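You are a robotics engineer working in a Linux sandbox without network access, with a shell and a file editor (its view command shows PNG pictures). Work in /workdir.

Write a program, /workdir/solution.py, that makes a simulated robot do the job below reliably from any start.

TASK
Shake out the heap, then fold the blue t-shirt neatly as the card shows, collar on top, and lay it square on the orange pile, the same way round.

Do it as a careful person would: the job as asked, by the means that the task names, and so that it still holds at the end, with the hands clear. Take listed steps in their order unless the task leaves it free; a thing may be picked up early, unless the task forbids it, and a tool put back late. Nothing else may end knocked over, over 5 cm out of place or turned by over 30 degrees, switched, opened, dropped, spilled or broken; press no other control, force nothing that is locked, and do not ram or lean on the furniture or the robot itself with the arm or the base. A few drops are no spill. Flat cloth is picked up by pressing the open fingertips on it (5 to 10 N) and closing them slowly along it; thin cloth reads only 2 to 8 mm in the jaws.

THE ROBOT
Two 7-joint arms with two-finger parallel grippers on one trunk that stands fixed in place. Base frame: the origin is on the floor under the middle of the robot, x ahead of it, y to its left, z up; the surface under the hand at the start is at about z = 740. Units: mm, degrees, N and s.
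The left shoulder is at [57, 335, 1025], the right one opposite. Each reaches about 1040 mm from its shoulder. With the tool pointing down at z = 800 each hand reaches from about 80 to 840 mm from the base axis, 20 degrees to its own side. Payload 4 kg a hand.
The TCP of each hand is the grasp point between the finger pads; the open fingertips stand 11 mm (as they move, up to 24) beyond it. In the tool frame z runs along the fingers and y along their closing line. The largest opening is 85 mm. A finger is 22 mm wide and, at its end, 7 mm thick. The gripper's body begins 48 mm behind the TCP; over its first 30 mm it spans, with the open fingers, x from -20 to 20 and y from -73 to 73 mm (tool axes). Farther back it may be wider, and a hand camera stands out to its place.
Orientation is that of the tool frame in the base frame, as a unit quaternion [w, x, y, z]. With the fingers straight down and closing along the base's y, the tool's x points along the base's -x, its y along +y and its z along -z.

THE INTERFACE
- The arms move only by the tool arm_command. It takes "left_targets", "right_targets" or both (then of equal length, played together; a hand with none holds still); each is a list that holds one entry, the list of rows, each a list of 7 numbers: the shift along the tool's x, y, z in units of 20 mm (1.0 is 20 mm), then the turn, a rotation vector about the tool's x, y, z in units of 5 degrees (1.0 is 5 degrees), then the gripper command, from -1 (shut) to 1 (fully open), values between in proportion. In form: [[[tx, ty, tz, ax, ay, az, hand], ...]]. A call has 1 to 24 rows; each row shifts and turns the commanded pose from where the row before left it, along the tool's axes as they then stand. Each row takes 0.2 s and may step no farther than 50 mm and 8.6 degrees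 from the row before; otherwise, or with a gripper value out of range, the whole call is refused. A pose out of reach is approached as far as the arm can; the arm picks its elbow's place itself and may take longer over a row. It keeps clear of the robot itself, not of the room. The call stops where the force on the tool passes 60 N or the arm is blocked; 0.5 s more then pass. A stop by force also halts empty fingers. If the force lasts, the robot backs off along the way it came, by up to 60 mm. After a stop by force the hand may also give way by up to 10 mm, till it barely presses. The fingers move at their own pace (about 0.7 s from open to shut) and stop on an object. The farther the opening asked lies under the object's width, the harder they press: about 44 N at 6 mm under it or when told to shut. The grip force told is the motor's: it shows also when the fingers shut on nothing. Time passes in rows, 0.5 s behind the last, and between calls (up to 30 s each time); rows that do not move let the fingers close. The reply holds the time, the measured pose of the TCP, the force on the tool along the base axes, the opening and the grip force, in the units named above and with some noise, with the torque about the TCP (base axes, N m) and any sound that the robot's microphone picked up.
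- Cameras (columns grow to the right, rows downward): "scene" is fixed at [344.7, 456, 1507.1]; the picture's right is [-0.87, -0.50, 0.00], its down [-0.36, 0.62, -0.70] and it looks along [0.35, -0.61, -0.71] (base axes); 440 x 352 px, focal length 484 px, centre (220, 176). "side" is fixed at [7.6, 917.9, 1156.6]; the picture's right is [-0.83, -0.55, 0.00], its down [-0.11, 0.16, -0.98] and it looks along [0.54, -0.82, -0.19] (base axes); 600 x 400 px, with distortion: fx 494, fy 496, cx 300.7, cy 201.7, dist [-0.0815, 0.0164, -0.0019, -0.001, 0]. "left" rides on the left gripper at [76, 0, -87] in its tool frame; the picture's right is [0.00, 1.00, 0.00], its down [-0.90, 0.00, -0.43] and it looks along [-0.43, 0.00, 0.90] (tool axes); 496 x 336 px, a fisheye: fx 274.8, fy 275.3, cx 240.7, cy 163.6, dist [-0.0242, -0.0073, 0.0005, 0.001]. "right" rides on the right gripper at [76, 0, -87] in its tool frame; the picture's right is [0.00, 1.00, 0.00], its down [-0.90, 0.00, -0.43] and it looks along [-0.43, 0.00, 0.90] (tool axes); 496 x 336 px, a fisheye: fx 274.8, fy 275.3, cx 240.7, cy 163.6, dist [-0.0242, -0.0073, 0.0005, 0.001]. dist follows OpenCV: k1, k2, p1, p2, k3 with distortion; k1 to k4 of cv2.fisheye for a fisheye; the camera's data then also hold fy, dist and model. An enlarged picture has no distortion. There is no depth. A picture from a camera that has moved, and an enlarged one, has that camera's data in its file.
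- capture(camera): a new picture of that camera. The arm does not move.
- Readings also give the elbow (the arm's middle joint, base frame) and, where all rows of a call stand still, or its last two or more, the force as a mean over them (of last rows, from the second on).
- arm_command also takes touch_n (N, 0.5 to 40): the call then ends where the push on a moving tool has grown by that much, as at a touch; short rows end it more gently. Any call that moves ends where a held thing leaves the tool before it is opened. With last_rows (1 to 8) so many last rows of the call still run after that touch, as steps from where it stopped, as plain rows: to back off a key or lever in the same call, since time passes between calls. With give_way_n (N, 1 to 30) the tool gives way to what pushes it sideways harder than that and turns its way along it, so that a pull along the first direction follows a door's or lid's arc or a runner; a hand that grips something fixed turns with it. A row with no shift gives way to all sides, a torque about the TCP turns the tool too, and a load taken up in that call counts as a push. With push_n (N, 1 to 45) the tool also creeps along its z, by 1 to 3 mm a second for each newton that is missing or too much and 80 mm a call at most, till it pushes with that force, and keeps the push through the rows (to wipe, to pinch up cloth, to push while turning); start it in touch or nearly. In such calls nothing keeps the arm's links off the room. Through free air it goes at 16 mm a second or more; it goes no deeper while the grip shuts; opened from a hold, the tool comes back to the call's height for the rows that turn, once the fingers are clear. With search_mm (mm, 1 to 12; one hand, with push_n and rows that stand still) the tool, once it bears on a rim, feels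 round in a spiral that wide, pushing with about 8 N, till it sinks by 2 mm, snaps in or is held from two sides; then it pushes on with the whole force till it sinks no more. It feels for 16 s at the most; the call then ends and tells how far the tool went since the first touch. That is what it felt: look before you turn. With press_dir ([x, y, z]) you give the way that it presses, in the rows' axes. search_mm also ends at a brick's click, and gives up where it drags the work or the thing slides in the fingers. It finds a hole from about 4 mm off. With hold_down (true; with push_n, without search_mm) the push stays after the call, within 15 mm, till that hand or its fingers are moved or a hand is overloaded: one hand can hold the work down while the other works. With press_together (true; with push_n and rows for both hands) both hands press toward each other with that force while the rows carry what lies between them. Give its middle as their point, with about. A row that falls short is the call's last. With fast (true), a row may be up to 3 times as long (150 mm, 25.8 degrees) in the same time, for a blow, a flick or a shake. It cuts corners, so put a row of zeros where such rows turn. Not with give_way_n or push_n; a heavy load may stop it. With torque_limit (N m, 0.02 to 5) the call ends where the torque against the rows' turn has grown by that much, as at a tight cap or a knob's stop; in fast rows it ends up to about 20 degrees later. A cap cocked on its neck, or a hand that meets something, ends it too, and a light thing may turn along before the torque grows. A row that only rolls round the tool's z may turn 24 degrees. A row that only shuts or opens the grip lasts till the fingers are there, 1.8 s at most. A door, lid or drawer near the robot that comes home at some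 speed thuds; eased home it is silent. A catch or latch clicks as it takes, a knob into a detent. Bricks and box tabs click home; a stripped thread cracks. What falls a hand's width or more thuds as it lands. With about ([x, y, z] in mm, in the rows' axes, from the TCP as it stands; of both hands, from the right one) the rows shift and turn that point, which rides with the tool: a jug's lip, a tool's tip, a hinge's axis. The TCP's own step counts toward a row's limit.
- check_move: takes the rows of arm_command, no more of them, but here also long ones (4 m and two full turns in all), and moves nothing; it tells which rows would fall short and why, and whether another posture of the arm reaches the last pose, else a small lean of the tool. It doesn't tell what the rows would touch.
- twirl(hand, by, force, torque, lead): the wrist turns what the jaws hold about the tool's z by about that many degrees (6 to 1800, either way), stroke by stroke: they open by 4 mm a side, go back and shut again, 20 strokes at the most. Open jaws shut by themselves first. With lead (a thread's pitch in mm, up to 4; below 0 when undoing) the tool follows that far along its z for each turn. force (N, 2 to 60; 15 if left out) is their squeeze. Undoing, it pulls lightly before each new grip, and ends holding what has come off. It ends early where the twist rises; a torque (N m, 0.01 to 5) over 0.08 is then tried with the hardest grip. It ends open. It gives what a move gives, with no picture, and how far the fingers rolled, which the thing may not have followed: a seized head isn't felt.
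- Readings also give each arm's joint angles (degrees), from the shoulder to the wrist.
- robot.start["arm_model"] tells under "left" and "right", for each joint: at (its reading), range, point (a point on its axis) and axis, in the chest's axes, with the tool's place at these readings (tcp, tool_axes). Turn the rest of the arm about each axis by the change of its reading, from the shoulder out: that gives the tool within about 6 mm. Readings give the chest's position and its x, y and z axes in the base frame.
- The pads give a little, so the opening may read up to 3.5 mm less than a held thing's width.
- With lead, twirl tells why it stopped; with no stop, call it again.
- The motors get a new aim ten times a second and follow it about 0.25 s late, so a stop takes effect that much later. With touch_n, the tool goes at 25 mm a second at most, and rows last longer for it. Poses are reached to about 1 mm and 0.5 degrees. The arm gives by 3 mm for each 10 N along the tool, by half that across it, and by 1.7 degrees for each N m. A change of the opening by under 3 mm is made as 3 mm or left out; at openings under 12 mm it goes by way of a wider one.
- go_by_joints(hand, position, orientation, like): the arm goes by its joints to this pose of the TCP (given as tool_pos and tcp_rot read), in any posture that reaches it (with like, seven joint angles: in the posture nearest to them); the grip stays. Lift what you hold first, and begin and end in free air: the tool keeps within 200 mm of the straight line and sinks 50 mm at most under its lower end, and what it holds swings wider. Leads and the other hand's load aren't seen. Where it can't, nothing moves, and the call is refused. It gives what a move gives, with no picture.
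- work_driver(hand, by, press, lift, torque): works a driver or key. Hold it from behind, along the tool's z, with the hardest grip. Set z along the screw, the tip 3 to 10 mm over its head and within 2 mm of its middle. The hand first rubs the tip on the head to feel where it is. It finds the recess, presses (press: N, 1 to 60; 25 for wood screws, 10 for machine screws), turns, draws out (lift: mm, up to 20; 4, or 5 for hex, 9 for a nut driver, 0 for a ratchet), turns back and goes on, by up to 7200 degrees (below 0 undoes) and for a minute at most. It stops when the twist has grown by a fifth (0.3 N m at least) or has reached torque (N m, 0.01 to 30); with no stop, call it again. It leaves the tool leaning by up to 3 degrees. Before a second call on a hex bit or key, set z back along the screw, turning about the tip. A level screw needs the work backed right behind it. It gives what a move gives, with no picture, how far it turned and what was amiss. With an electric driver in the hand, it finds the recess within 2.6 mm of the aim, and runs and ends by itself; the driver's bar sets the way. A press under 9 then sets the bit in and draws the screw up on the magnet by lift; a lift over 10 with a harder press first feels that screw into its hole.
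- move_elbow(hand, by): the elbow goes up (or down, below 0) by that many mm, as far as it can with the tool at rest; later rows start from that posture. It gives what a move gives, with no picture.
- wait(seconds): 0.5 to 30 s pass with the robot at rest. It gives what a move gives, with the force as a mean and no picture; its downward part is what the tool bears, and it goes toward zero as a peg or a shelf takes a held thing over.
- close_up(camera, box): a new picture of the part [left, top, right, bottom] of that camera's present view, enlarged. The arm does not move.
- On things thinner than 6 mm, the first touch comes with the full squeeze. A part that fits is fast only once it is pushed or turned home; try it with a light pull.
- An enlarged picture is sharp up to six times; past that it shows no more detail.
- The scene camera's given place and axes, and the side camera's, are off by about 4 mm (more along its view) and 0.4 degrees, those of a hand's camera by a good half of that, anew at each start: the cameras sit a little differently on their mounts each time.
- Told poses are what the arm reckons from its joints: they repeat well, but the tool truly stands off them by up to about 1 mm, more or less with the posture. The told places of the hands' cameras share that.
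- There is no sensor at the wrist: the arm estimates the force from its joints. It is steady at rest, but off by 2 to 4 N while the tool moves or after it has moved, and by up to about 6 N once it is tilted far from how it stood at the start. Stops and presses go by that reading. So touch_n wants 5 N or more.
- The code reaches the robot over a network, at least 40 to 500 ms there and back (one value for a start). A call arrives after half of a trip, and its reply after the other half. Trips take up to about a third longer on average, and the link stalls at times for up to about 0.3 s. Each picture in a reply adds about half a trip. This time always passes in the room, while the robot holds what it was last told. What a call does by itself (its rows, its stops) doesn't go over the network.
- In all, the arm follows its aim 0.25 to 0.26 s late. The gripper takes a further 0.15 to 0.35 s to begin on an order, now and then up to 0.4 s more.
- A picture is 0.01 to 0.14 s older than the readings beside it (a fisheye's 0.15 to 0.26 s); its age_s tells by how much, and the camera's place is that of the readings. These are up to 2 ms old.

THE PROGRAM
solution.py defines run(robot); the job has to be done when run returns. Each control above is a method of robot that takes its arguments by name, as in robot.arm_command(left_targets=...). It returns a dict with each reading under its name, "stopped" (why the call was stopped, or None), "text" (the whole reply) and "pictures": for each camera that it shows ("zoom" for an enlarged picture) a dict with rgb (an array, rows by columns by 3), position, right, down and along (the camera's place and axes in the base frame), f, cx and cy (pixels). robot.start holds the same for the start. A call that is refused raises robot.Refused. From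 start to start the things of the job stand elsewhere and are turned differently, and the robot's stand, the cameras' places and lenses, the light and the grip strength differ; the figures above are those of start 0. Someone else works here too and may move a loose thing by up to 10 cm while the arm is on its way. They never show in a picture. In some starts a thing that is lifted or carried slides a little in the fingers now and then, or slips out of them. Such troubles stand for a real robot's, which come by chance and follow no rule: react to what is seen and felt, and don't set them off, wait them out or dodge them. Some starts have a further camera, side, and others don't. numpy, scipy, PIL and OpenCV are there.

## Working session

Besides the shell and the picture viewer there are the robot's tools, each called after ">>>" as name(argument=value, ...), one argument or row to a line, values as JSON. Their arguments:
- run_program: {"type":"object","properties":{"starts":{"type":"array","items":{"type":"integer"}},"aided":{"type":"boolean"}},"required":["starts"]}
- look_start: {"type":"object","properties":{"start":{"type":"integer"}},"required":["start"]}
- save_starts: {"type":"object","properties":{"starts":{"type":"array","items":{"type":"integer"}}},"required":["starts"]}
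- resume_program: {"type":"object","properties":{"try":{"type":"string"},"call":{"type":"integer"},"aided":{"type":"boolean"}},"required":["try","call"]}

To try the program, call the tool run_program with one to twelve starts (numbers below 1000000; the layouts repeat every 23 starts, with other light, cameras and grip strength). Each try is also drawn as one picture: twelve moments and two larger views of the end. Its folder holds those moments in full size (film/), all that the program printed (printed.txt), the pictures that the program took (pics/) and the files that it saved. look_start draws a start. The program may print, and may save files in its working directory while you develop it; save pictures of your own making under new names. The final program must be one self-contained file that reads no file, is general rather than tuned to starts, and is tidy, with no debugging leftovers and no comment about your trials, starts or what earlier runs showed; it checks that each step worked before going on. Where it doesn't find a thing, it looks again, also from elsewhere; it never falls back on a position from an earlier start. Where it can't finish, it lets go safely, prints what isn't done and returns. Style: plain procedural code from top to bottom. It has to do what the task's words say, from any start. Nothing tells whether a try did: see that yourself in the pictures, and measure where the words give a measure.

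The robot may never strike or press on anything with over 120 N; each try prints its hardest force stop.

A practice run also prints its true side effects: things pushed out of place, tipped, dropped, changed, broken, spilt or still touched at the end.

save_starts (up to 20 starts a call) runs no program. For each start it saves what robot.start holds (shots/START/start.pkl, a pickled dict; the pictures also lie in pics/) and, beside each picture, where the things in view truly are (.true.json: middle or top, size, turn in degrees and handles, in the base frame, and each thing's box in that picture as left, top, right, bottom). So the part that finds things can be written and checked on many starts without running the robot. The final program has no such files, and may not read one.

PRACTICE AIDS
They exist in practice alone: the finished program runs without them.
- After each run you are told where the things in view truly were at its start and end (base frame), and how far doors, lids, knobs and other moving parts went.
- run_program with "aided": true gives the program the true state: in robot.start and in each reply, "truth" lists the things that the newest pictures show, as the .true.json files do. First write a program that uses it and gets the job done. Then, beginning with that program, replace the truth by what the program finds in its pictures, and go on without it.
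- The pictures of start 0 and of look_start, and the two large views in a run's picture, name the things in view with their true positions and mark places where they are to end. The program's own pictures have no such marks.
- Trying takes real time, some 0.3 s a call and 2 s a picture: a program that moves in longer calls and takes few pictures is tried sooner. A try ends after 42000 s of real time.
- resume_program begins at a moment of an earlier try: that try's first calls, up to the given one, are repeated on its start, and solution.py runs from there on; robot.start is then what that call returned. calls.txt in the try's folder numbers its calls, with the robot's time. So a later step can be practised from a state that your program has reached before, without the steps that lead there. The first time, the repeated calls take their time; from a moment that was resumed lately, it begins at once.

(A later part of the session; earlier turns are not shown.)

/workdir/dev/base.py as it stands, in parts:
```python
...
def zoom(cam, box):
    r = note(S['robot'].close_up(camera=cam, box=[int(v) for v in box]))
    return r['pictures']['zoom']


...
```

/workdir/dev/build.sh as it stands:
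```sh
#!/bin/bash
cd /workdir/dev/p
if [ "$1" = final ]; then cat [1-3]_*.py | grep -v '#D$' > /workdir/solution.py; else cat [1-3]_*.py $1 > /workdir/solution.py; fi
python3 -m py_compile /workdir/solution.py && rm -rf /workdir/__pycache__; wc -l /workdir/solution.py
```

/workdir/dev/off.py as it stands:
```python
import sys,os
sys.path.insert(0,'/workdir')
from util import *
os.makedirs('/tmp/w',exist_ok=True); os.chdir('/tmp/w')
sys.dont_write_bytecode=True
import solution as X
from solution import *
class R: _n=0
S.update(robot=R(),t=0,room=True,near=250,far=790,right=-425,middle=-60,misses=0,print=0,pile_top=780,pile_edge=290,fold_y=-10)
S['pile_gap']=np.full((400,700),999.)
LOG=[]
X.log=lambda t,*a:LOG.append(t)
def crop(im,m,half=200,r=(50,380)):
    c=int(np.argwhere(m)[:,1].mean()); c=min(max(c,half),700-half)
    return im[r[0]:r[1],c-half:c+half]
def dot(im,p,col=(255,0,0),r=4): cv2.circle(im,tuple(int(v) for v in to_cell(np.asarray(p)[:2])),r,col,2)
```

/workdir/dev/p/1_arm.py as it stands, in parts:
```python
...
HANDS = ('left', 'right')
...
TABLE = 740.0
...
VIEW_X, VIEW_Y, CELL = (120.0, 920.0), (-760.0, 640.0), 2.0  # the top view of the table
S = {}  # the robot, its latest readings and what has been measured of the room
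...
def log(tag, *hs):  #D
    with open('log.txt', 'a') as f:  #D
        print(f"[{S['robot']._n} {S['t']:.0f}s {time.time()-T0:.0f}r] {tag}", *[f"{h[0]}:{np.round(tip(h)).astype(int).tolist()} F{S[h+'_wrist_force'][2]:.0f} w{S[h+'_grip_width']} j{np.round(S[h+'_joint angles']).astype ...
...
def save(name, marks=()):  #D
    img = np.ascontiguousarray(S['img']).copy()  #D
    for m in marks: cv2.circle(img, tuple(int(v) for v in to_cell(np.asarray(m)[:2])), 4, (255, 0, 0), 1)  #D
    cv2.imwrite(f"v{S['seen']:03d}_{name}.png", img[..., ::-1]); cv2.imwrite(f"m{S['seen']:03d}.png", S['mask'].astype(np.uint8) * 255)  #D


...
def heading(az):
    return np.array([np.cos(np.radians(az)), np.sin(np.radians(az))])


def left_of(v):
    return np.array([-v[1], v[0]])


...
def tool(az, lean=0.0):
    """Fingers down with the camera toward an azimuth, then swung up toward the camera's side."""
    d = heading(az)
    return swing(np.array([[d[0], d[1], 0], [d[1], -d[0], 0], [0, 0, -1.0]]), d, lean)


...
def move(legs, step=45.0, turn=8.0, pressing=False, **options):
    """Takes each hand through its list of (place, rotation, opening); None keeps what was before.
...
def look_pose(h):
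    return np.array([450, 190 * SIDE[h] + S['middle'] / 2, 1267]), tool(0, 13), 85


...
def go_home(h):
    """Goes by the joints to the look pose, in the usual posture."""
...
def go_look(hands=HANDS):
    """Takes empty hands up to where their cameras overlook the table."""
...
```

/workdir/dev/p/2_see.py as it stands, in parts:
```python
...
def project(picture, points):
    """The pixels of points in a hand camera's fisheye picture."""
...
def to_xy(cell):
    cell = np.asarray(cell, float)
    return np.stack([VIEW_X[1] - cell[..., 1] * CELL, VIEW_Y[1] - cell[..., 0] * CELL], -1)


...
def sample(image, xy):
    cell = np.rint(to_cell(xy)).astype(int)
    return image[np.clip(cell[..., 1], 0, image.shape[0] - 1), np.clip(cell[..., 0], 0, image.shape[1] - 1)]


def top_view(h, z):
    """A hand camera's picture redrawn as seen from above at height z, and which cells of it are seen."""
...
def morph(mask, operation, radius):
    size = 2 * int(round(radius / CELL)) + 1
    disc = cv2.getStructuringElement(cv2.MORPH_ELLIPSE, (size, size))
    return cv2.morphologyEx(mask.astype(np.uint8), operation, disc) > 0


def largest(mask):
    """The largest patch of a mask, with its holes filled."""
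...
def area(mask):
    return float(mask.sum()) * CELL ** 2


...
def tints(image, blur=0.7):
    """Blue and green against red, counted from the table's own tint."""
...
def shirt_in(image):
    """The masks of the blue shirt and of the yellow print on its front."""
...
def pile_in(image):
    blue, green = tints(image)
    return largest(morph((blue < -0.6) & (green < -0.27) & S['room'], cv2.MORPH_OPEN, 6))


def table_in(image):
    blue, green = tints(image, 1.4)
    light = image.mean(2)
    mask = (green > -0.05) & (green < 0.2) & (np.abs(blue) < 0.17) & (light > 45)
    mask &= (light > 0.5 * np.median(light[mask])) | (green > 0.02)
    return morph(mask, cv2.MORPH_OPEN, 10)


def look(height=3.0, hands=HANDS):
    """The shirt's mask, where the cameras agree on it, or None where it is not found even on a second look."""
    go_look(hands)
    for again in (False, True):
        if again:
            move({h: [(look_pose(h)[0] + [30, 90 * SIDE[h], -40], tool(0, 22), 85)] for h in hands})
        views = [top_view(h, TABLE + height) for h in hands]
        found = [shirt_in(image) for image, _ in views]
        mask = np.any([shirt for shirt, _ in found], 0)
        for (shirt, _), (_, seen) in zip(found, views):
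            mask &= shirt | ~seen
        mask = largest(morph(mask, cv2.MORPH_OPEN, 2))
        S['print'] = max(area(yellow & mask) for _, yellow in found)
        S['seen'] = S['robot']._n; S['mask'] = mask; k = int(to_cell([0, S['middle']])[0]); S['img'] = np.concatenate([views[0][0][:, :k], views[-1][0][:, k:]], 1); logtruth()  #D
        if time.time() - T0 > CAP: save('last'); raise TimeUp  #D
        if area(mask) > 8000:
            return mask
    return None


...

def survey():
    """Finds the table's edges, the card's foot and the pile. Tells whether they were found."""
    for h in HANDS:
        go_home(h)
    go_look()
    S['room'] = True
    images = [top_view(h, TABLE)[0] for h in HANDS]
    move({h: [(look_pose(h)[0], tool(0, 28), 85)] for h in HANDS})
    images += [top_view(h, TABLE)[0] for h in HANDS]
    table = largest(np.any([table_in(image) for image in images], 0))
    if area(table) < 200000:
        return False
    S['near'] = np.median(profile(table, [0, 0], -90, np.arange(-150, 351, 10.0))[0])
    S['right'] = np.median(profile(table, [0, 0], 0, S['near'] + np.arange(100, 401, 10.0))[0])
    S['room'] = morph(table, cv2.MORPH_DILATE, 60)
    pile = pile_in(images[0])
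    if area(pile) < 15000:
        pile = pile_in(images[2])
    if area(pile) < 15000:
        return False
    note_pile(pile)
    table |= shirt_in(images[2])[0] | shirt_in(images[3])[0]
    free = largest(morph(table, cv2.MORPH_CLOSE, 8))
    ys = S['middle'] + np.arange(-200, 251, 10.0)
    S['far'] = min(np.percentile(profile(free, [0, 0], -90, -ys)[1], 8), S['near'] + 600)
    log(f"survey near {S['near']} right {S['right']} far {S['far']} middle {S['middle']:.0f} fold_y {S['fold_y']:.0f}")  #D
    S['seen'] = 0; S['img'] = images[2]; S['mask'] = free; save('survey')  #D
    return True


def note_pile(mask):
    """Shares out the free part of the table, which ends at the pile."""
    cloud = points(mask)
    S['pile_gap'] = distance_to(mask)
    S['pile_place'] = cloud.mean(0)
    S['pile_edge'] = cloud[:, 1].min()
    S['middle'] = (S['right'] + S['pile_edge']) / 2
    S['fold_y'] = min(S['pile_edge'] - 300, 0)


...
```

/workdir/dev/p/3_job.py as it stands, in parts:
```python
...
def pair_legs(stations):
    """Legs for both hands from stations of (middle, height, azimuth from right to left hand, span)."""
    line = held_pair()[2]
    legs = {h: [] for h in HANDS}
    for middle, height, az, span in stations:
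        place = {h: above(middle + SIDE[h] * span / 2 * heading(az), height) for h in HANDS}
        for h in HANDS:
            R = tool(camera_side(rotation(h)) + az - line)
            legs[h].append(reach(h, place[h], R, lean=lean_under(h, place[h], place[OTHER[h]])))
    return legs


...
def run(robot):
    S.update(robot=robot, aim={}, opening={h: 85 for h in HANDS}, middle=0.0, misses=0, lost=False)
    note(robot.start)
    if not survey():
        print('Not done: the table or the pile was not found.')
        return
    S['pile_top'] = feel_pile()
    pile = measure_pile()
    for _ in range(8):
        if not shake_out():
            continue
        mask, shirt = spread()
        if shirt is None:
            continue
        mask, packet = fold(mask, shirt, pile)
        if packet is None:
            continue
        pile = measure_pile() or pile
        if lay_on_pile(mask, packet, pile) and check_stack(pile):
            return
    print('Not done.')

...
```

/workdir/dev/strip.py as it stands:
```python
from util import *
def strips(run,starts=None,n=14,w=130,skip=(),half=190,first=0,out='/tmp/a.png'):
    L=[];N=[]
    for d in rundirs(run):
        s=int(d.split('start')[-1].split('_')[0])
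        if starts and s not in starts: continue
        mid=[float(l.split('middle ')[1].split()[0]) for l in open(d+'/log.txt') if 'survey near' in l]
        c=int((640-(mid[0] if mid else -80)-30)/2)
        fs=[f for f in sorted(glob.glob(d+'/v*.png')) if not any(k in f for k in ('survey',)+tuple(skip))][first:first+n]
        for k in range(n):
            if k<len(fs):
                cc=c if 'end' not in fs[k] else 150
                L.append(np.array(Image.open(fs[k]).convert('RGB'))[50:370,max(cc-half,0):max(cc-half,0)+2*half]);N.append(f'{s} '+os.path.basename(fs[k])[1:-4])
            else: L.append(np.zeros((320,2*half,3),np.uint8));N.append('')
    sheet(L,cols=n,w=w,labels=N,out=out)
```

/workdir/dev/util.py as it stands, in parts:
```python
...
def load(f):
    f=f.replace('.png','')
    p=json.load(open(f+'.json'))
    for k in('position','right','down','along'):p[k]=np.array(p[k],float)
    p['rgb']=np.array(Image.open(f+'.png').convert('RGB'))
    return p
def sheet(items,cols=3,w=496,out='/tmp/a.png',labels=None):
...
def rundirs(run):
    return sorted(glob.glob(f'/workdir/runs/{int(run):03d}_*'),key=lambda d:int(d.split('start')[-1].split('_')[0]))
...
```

```bash
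cd /workdir/dev; rm -f /tmp/a.png; python3 - <<'E'
from strip import *
strips(19,n=13,w=150,first=2)
E
for s in 10 13; do echo == $s; grep -v truth ../runs/019_start$s/log.txt | sed -n '7,24p' | cut -c1-330 | sed 's/(the readings.*now the m[a-z ]*//' ; done
```

```text
== 10
[17 51s 169r] pinch r:[735,-129,746] F6 w6.7 j[20,59,-4,67,20,41,-49]
[19 59s 300r] hang r:[600,-11,1310] F-1 w4.1 j[-19,10,-46,77,-18,41,28]
[20 63s 386r] STOP stopped in row 17 (right hand): the force on the tool passed its limit at 60 N :[474,-477,863] F2 w4.1 j[-44,28,-23,106,1,44,69]
[20 63s 386r] put_down l:[441,520,1152] F-0 w85.3 j[-20,5,14,80,-10,83,35] r:[474,-477,863] F2 w4.1 j[-44,28,-23,106,1,44,69]
[26 82s 634r] pinch r:[380,-415,749] F24 w6.4 j[-18,33,-3,128,4,18,74]
[28 90s 793r] hang r:[600,-12,1310] F-2 w4.9 j[-1,7,-23,78,-28,43,36]
[29 95s 869r] STOP stopped in row 17 (right hand): the force on the tool passed its limit at 98 N :[473,-479,864] F3 w4.9 j[-28,26,-2,107,-11,44,81]
[29 95s 869r] put_down l:[439,518,1147] F-0 w85.3 j[-21,5,14,81,-10,82,35] r:[473,-479,864] F3 w4.9 j[-28,26,-2,107,-11,44,81]
[35 113s 1065r] pinch r:[600,-340,746] F11 w7.2 j[3,49,8,87,-9,44,14]
[37 121s 1188r] hang r:[601,-11,1310] F-2 w6.7 j[8,6,-12,78,-32,43,39]
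[38 125s 1254r] STOP stopped in row 17 (right hand): the force on the tool passed its limit at 73 N :[472,-479,874] F2 w6.7 j[-20,25,12,106,-22,49,92]
[38 125s 1254r] put_down l:[438,519,1148] F1 w85.3 j[-22,4,13,81,-10,82,35] r:[472,-479,874] F2 w6.7 j[-20,25,12,106,-22,49,92]
[44 148s 1480r] pinch r:[568,-329,743] F6 w6.1 j[10,47,16,94,-19,42,38]
[46 156s 1590r] hang r:[600,-11,1309] F-2 w5.5 j[23,6,5,79,-36,44,41]
[47 160s 1641r] STOP stopped in row 16 (right hand): the force on the tool passed its limit at 94 N :[473,-479,874] F0 w5.5 j[-11,26,26,106,-30,52,99]
[47 160s 1641r] put_down l:[441,521,1150] F-0 w85.3 j[-22,5,12,80,-10,83,35] r:[473,-479,874] F0 w5.5 j[-11,26,26,106,-30,52,99]
[53 174s 1736r] STOP stopped in row 19 (right hand): the force on the tool passed its limit at 70 N :[528,-458,782] F1 w40.3 j[18,44,45,107,-41,38,-14] l:[441,520,1149] F2 w85.3 j[-23,5,12,80,-9,83,34]
[53 174s 1736r] pinch r:[528,-458,782] F1 w40.3 j[18,44,45,107,-41,38,-14]
== 13
[17 50s 149r] pinch r:[770,-191,745] F4 w7.2 j[17,64,3,54,12,51,-54]
[19 57s 268r] hang r:[600,-51,1310] F4 w3.9 j[-22,7,-40,79,-30,45,41]
[20 62s 344r] STOP stopped in row 17 (right hand): the force on the tool passed its limit at 74 N :[518,-528,862] F6 w3.9 j[-39,34,-16,94,1,50,71]
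[20 62s 344r] put_down l:[441,521,1149] F-1 w84.9 j[-20,5,15,80,-10,83,36] r:[518,-528,862] F6 w3.9 j[-39,34,-16,94,1,50,71]
[26 81s 541r] pinch r:[434,-454,744] F14 w4.5 j[-19,37,-1,117,2,26,67]
[28 90s 707r] hang r:[600,-50,1310] F4 w4.5 j[-6,5,-21,79,-36,46,44]
[29 95s 777r] STOP stopped in row 17 (right hand): the force on the tool passed its limit at 94 N :[518,-530,863] F5 w3.9 j[-27,32,3,94,-12,50,83]
[29 95s 777r] put_down l:[441,520,1150] F-1 w84.9 j[-21,5,14,80,-10,82,35] r:[518,-530,863] F5 w3.9 j[-27,32,3,94,-12,50,83]
[35 116s 1023r] pinch r:[602,-314,750] F23 w3.6 j[13,49,19,87,-20,47,-49]
[37 125s 1157r] hang r:[601,-51,1311] F3 w2.7 j[15,5,3,79,-39,48,46]
[38 129s 1214r] STOP stopped in row 17 (right hand): the force on the tool passed its limit at 84 N :[517,-529,863] F6 w2.7 j[-12,34,26,94,-28,56,97]
[38 129s 1214r] put_down l:[437,520,1150] F-2 w84.9 j[-21,5,14,80,-10,83,35] r:[517,-529,863] F6 w2.7 j[-12,34,26,94,-28,56,97]
[44 149s 1391r] pinch r:[470,-451,742] F10 w4.5 j[2,42,29,112,-35,35,99]
[46 159s 1527r] hang r:[600,-51,1310] F5 w3.9 j[32,4,22,80,-43,49,49]
[47 163s 1582r] STOP stopped in row 17 (right hand): the force on the tool passed its limit at 88 N :[513,-529,863] F-3 w3.9 j[-2,37,43,96,-38,60,105]
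[47 163s 1582r] put_down l:[438,521,1150] F-0 w84.9 j[-22,5,13,80,-9,83,34] r:[513,-529,863] F-3 w3.9 j[-2,37,43,96,-38,60,105]
[53 186s 1837r] pinch r:[647,-443,747] F17 w7.5 j[8,60,42,72,-41,62,99]
[55 194s 1955r] hang r:[600,-52,1310] F4 w3.9 j[44,4,36,81,-45,50,51]
```

View /tmp/a.png

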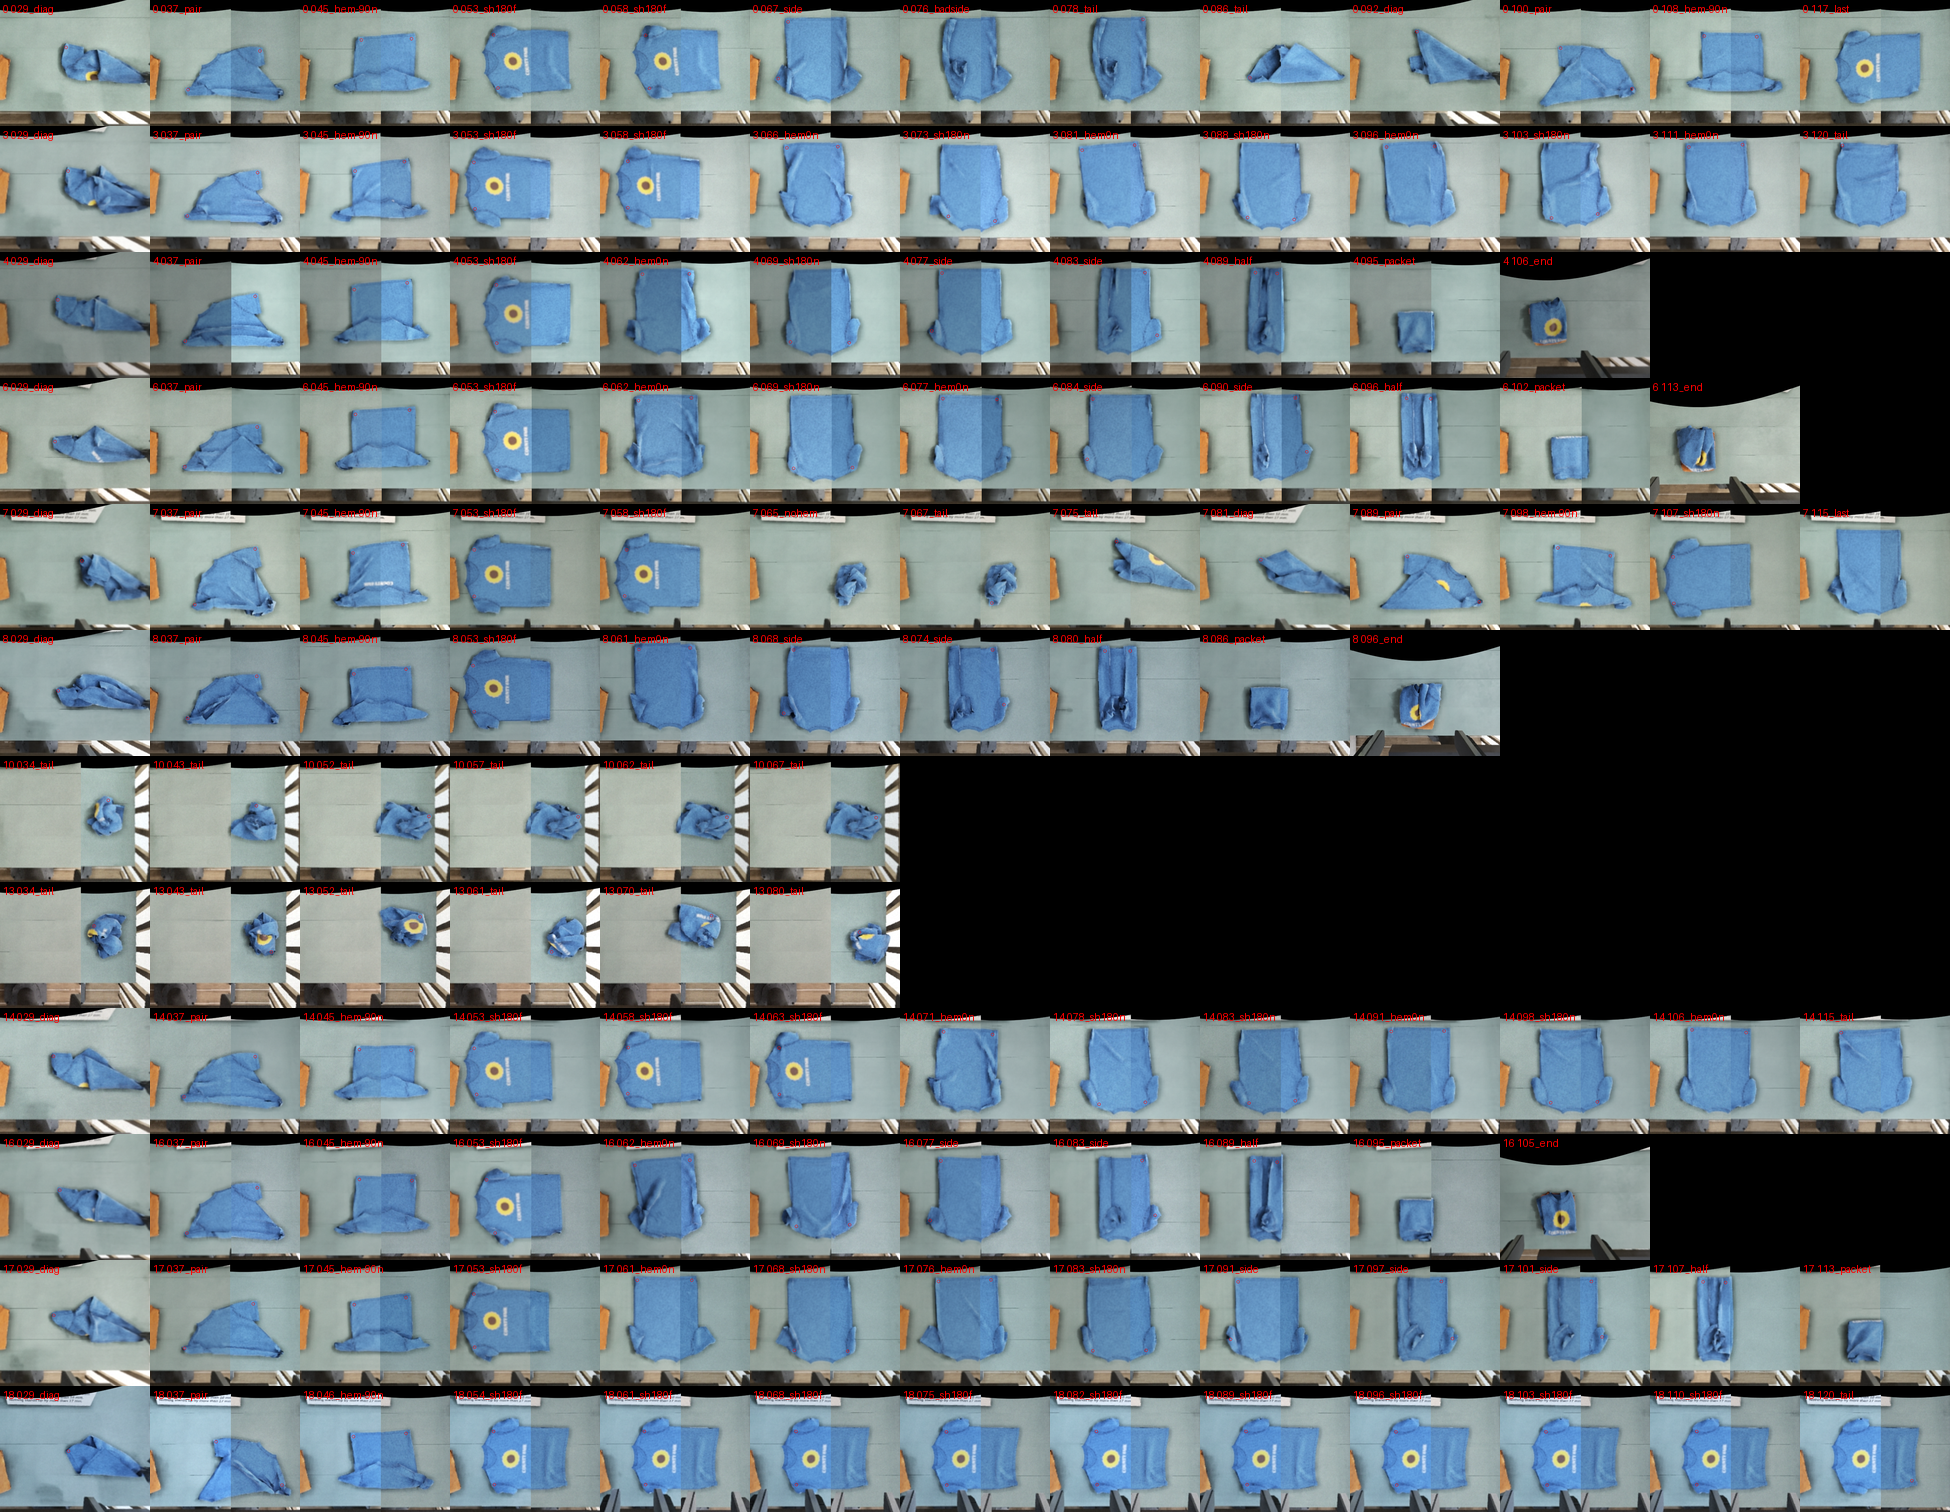

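```bash
cd /workdir/dev; grep -h "survey" ../runs/019_*/log.txt; grep -v truth ../runs/019_start18/log.txt | sed -n '26,34p' | cut -c1-380; rm -f /tmp/a.png /tmp/b.png; python3 - <<'E'
from off import *
L=[];N=[]
def tv(p,z=740):
    x, y = np.meshgrid(np.arange(VIEW_X[1], VIEW_X[0], -CELL), np.arange(VIEW_Y[1], VIEW_Y[0], -CELL), indexing='ij')
    px=project(p,np.stack([x,y,np.full_like(x,z)],-1)).astype(np.float32)
    return cv2.remap(p['rgb'],px[...,0],px[...,1],cv2.INTER_LINEAR)
for s in (10,13):
    d=f'/workdir/runs/019_start{s}'
    for f in sorted(glob.glob(d+'/pics/00[5-9]*.png')):
        im=tv(load(f)); m=table_in(im); cv2.drawContours(im,cv2.findContours(m.astype(np.uint8),cv2.RETR_LIST,cv2.CHAIN_APPROX_NONE)[0],-1,(255,0,0),1)
        L.append(im);N.append(f'{s} '+f[-13:])
sheet(L,cols=4,w=480,labels=N)
L=[];N=[]
for s in (4,6,8,16,17):
    d=f'/workdir/runs/019_start{s}'
    fs=sorted(glob.glob(d+'/v*side.png'))
    for f in [fs[0],fs[-1]]+glob.glob(d+'/v*half.png')[-1:]+glob.glob(d+'/v*packet.png'):
        im=np.array(Image.open(f)); L.append(crop(im,shirt_in(im)[0],130,(85,345)));N.append(f'{s} '+f[-13:])
    z=np.array(Image.open(glob.glob(d+'/pics/*zoom.png')[0]).convert('RGB').resize((390,390))); L.append(z);N.append('end')
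sheet(L,cols=5,w=390,labels=N,out='/tmp/b.png')
E
```

```text
[8 20s 15r] survey near 254.0 right -422.0 far 813.0 middle -60 fold_y 0
[8 21s 17r] survey near 251.0 right -661.0 far 782.0 middle -204 fold_y -48
[8 21s 16r] survey near 306.0 right -701.0 far 817.0 middle -246 fold_y -92
[8 18s 14r] survey near 254.0 right -517.0 far 762.0 middle -156 fold_y -94
[8 20s 15r] survey near 207.0 right -470.0 far 759.8 middle -104 fold_y -38
[8 18s 15r] survey near 255.0 right -622.0 far 783.8 middle -260 fold_y -198
[8 21s 17r] survey near 206.0 right -426.0 far 722.0 middle -69 fold_y -12
[8 19s 16r] survey near 251.0 right -533.0 far 795.8 middle -168 fold_y -104
[8 20s 16r] survey near 255.0 right -425.0 far 785.0 middle -58 fold_y 0
[8 20s 15r] survey near 255.0 right -426.0 far 793.6 middle -55 fold_y 0
[8 22s 16r] survey near 203.0 right -526.0 far 720.0 middle -166 fold_y -106
[8 19s 15r] survey near 258.0 right -537.0 far 802.0 middle -174 fold_y -110
[54 176s 1606r] measure hem=[459.0, -241.0] az=-89.0 misfit=6.0 length=421.0 hem_waves=17.0 side_waves=36.0 shoulders=[392.0, 389.0] sleeves=[200.0, 183.0] face_up=True
[54 176s 1606r] across [-135.  135.]
[56 184s 1612r] STOP right hand out of reach, approached as far as the arm can: row 13 (row 13: joint 7 at its end (1 is at the shoulder); short by 14.0 mm and 4.0 degrees) l:[330,133,849] F3 w33.1 j[14,20,-29,124,19,38,-57] r:[572,95,858] F0 w33.5 j[59,75,91,41,-78,103,-176]
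[56 184s 1612r] pinch l:[330,133,849] F3 w33.1 j[14,20,-29,124,19,38,-57] r:[572,95,858] F0 w33.5 j[59,75,91,41,-78,103,-176]
[56 184s 1612r] put_down l:[330,133,849] F3 w33.1 j[14,20,-29,124,19,38,-57] r:[572,95,858] F0 w33.5 j[59,75,91,41,-78,103,-176]
[57 185s 1613r] STOP right hand out of reach, approached as far as the arm can: row 1 (row 1: joint 7 at its end (1 is at the shoulder); short by 16.0 mm and 0.0 degrees) l:[330,133,880] F2 w33.1 j[12,16,-32,121,15,44,-54] r:[572,95,871] F0 w33.5 j[59,77,104,40,-90,109,-176]
[58 190s 1616r] home l:[450,156,1268] F1 w33.1 j[17,13,-19,48,12,108,-30]
[59 198s 1621r] home r:[450,-224,1267] F0 w33.5 j[7,8,-14,54,7,106,-19]
[61 198s 1623r] hem misfit 6.0 az -94.0
```

View /tmp/a.png

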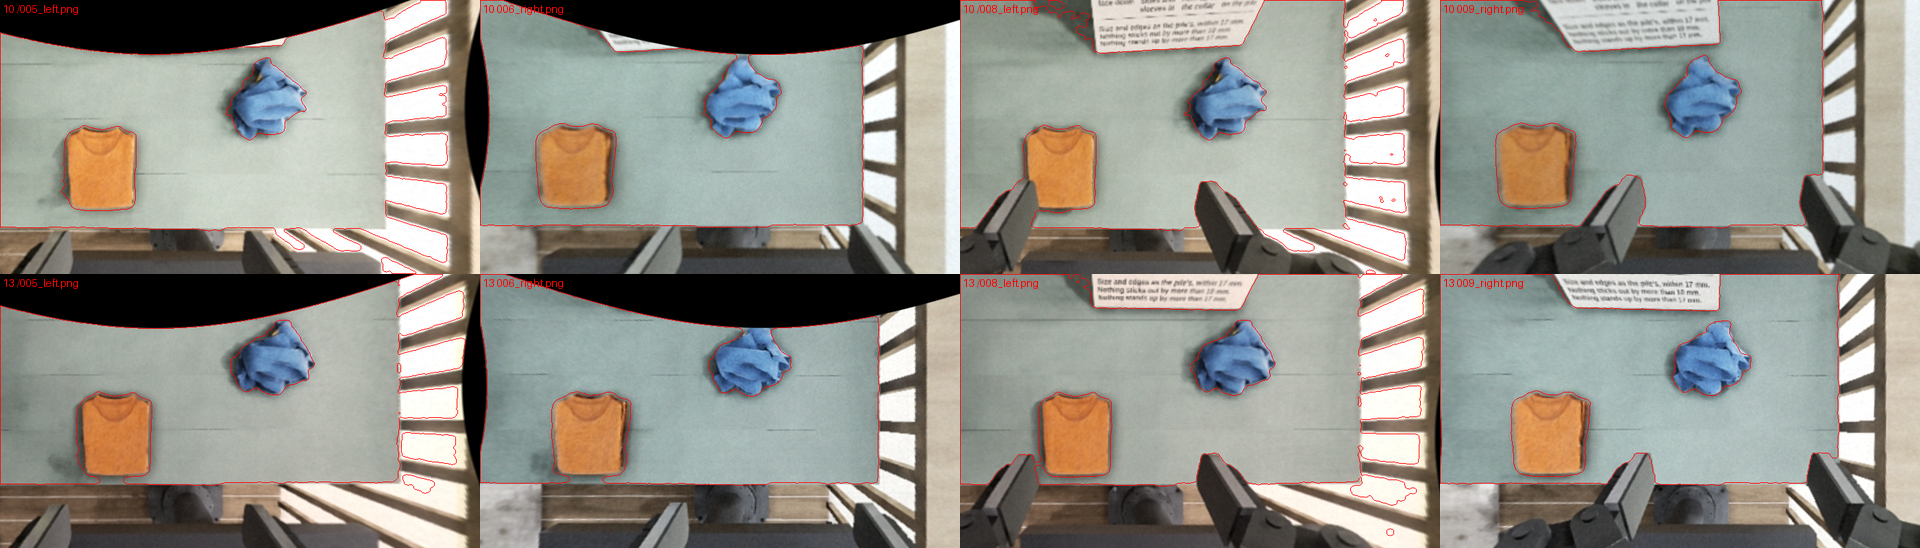

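View /tmp/b.png

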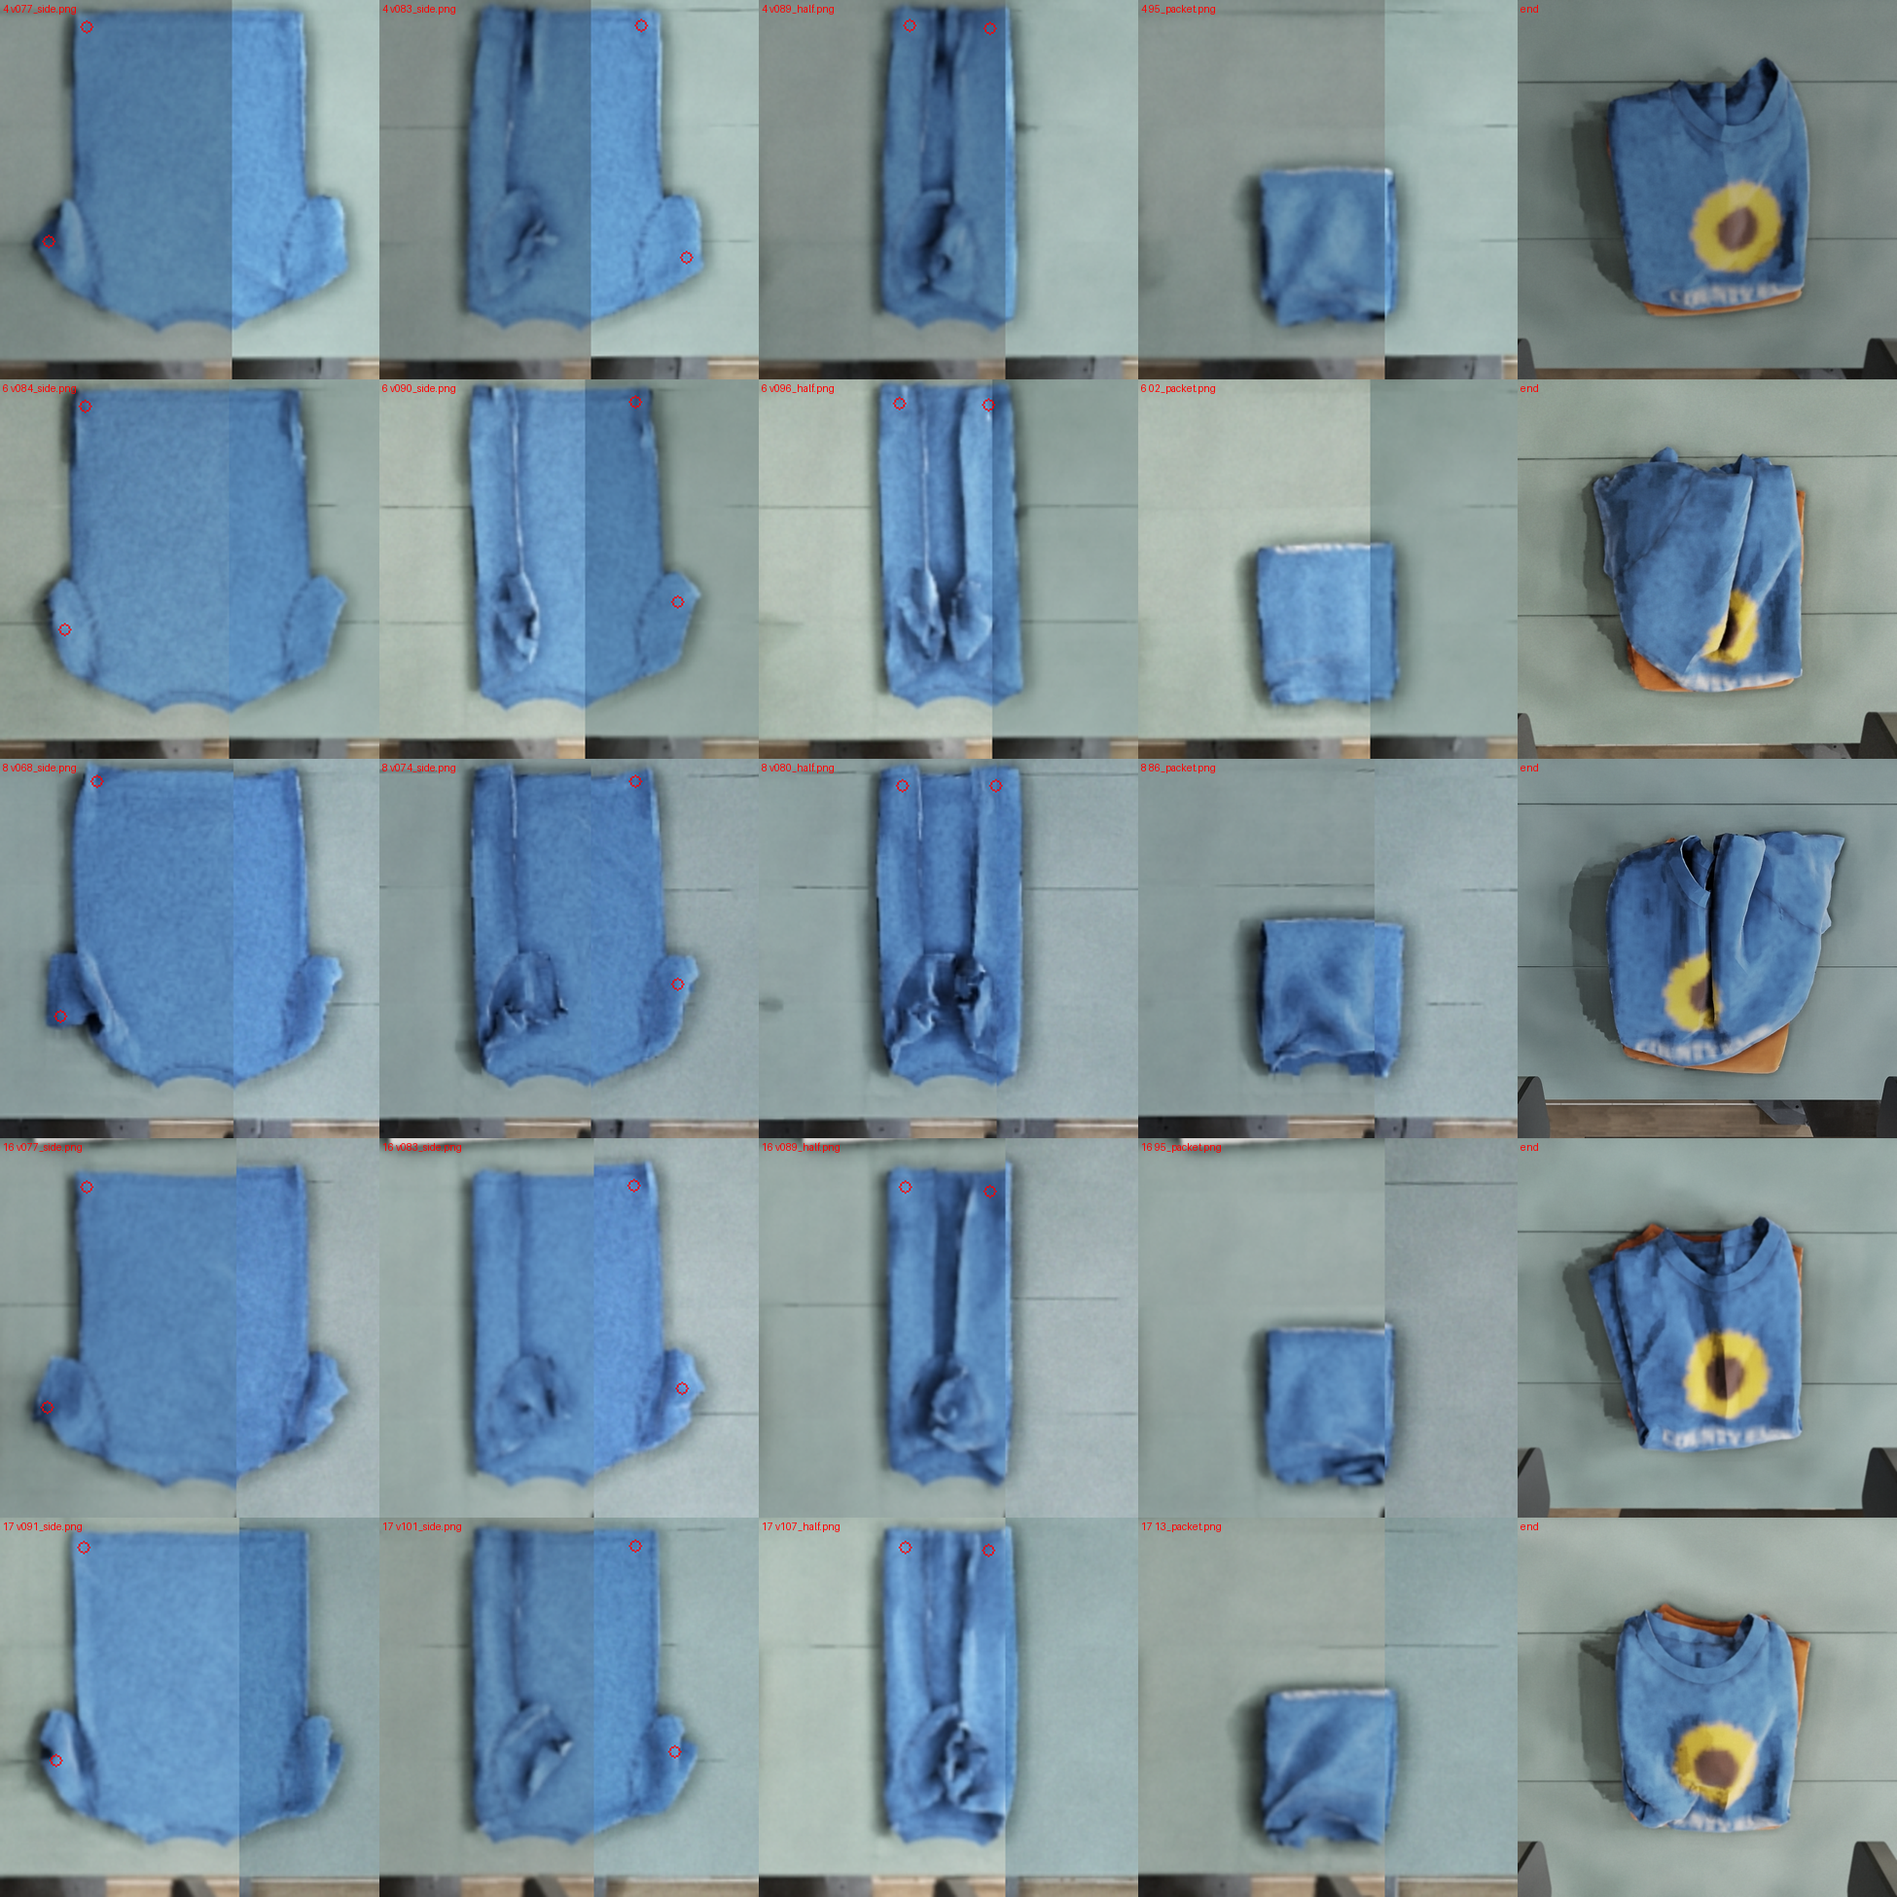

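```bash
cd /workdir/dev; python3 - <<'E'
s=open('p/2_see.py').read()
a=s.index("def table_in"); b=s.index("def look(")
s=s[:a]+'''def table_in(image):
    """The table top, along with the clothes on it."""
    blue, green = tints(image, 1.4)
    light = image.mean(2)
    mask = (green > -0.05) & (green < 0.2) & (np.abs(blue) < 0.17) & (light > 45)
    usual = np.median(light[mask]) if mask.any() else 0
    mask &= ((light > 0.55 * usual) | (green > 0.02)) & (light < min(1.35 * usual, 248))
    clothes = morph(shirt_in(image)[0] | pile_in(image), cv2.MORPH_DILATE, 12)
    return morph(mask | clothes, cv2.MORPH_OPEN, 8)


def table_end(table, seen, start, az, width):
    """How far the table goes on from a point, along an azimuth, in a band of that width."""
    steps = np.arange(0.0, 700, CELL)
    cells = start + steps[:, None, None] * heading(az) + np.arange(-width / 2, width / 2, 4)[:, None] * left_of(heading(az))
    off_table = (sample(seen & ~table, cells).sum(1) + 1) / (sample(seen, cells).sum(1) + 1)
    return steps[np.argmax(np.append(off_table[:-1] > 0.6, True))]


'''+s[b:]
a=s.index("def survey"); b=s.index("def note_pile")
s=s[:a]+'''def survey():
    """Finds the table's edges, the card's foot and the pile. Tells whether they were found."""
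    S['room'] = True
    go_look()
    views = [top_view(h, TABLE) for h in HANDS]
    move({h: [(look_pose(h)[0], tool(0, 28), 85)] for h in HANDS})
    views += [top_view(h, TABLE) for h in HANDS]
    tables = [table_in(image) for image, _ in views]
    S['near'] = 500 - min(table_end(table, seen, [500, 50], 180, 500) for table, (_, seen) in zip(tables[:2], views))
    S['right'] = -min(table_end(table, seen, [S['near'] + 230, 0], -90, 400) for table, (_, seen) in zip(tables[:2], views))
    if not (150 < S['near'] < 380 and -690 < S['right'] < -330):
        return False
    cells = to_xy(np.indices(tables[0].shape)[::-1].transpose(1, 2, 0))
    S['room'] = (cells[..., 0] > S['near'] - 60) & (cells[..., 1] > S['right'] - 30)
    pile = pile_in(views[0][0])
    if area(pile) < 15000:
        return False
    note_pile(pile)
    free = largest(morph(tables[2] | tables[3], cv2.MORPH_CLOSE, 8))
    feet = [500 + table_end(free, views[3][1], [500, S['middle'] + y], 0, 60) for y in range(-200, 251, 50)]
    S['far'] = min(*feet, S['near'] + 600)
    log(f"survey near {S['near']} right {S['right']} far {S['far']} middle {S['middle']:.0f} fold_y {S['fold_y']:.0f}")  #D
    S['seen'] = 0; S['img'] = views[2][0]; S['mask'] = free; save('survey')  #D
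    return S['far'] > S['near'] + 420


'''+s[b:]
open('p/2_see.py','w').write(s)
s=open('p/3_job.py').read()
s=s.replace('''    if not survey():
''','''    for h in HANDS:
        go_home(h)
    if not survey():
''')
open('p/3_job.py','w').write(s)
E
./build.sh; cat > osurvey.py <<'E'
from off import *
from scipy.spatial.transform import Rotation as Rot
def setpic(p,h):
    A=np.array([[0,1,0],[-0.9036,0,-0.4282],[-0.4282,0,0.9036]]); B=np.array([p['right'],p['down'],p['along']])
    R=Rot.from_matrix(B.T@A); x,y,z,w=R.as_quat()
    S[h+'_tcp_rot']=[w,x,y,z]; S[h+'_tool_pos']=p['position']-R.as_matrix()@[76,0,-87]
def offline(files):
    it=iter(files)
    def cap(h):
        p=load(next(it)); setpic(p,h); return p
    X.capture=cap; X.go_look=lambda *a:None; X.move=lambda *a,**k:True; X.save=lambda *a:None
def do(d):
    fs=[f for f in sorted(glob.glob(d+'/pics/*.png')) if not f.split('/')[-1].startswith('000') and ('left' in f or 'right' in f)]
    offline(fs); LOG.clear(); S['middle']=0; ok=survey(); return ok,fs
E
python3 - <<'E'
from osurvey import *
for r in (17,18,19):
    for d in rundirs(r):
        ok,_=do(d); old=[l for l in open(d+'/log.txt') if 'survey' in l][0].split('survey')[1].split('middle')[0]
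        print(d[-11:],ok,S['near'],S['right'],S['far'],'| old',old)
E
```

```text
1040 /workdir/solution.py
/017_start0 True 254.0 -420.0 814.0 | old  near 254.0 right -422.0 far 520.0 
/017_start2 True 210.0 -476.0 732.0 | old  near 207.0 right -477.0 far 520.0 
/017_start3 True 256.0 -528.0 798.0 | old  near 254.0 right -520.0 far 520.0 
/017_start7 True 204.0 -526.0 726.0 | old  near 206.0 right -520.0 far 520.0 
017_start12 True 256.0 -418.0 800.0 | old  near 255.0 right -426.0 far 520.0 
017_start17 True 256.0 -606.0 784.0 | old  near 255.0 right -520.0 far 520.0 
017_start18 True 208.0 -422.0 724.0 | old  near 206.0 right -426.0 far 520.0 
017_start19 True 202.0 -480.0 748.0 | old  near 203.0 right -478.0 far 520.0 
/018_start0 True 254.0 -420.0 812.0 | old  near 254.0 right -422.0 far 813.0 
/018_start1 True 258.0 -422.0 808.0 | old  near 254.0 right -426.0 far 805.6 
/018_start2 True 210.0 -476.0 732.0 | old  near 207.0 right -477.0 far 735.8 
/018_start3 True 256.0 -528.0 798.0 | old  near 251.0 right -533.0 far 794.0 
/018_start5 True 256.0 -424.0 818.0 | old  near 255.0 right -425.0 far 815.8 
/018_start7 True 204.0 -524.0 728.0 | old  near 203.0 right -526.0 far 720.0 
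/018_start9 True 258.0 -468.0 772.0 | old  near 258.0 right -474.0 far 770.0 
018_start11 True 256.0 -424.0 806.0 | old  near 258.0 right -426.0 far 807.8 
018_start12 True 256.0 -418.0 800.0 | old  near 255.0 right -426.0 far 798.0 
018_start15 True 256.0 -418.0 832.0 | old  near 255.0 right -425.0 far 830.0 
018_start17 True 256.0 -606.0 784.0 | old  near 255.0 right -622.0 far 785.0 
018_start18 True 208.0 -422.0 724.0 | old  near 206.0 right -426.0 far 722.0 
/019_start0 True 254.0 -420.0 810.0 | old  near 254.0 right -422.0 far 813.0 
/019_start3 True 256.0 -528.0 798.0 | old  near 251.0 right -533.0 far 795.8 
/019_start4 True 256.0 -422.0 786.0 | old  near 255.0 right -425.0 far 785.0 
/019_start6 True 256.0 -422.0 798.0 | old  near 255.0 right -426.0 far 793.6 
/019_start7 True 204.0 -524.0 728.0 | old  near 203.0 right -526.0 far 720.0 
/019_start8 True 256.0 -528.0 804.0 | old  near 258.0 right -537.0 far 802.0 
019_start10 True 258.0 -478.0 778.0 | old  near 251.0 right -661.0 far 782.0 
019_start13 True 306.0 -524.0 818.0 | old  near 306.0 right -701.0 far 817.0 
019_start14 True 254.0 -516.0 764.0 | old  near 254.0 right -517.0 far 762.0 
019_start16 True 210.0 -464.0 758.0 | old  near 207.0 right -470.0 far 759.8 
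019_start17 True 256.0 -606.0 780.0 | old  near 255.0 right -622.0 far 783.8 
019_start18 True 206.0 -420.0 724.0 | old  near 206.0 right -426.0 far 722.0 
```

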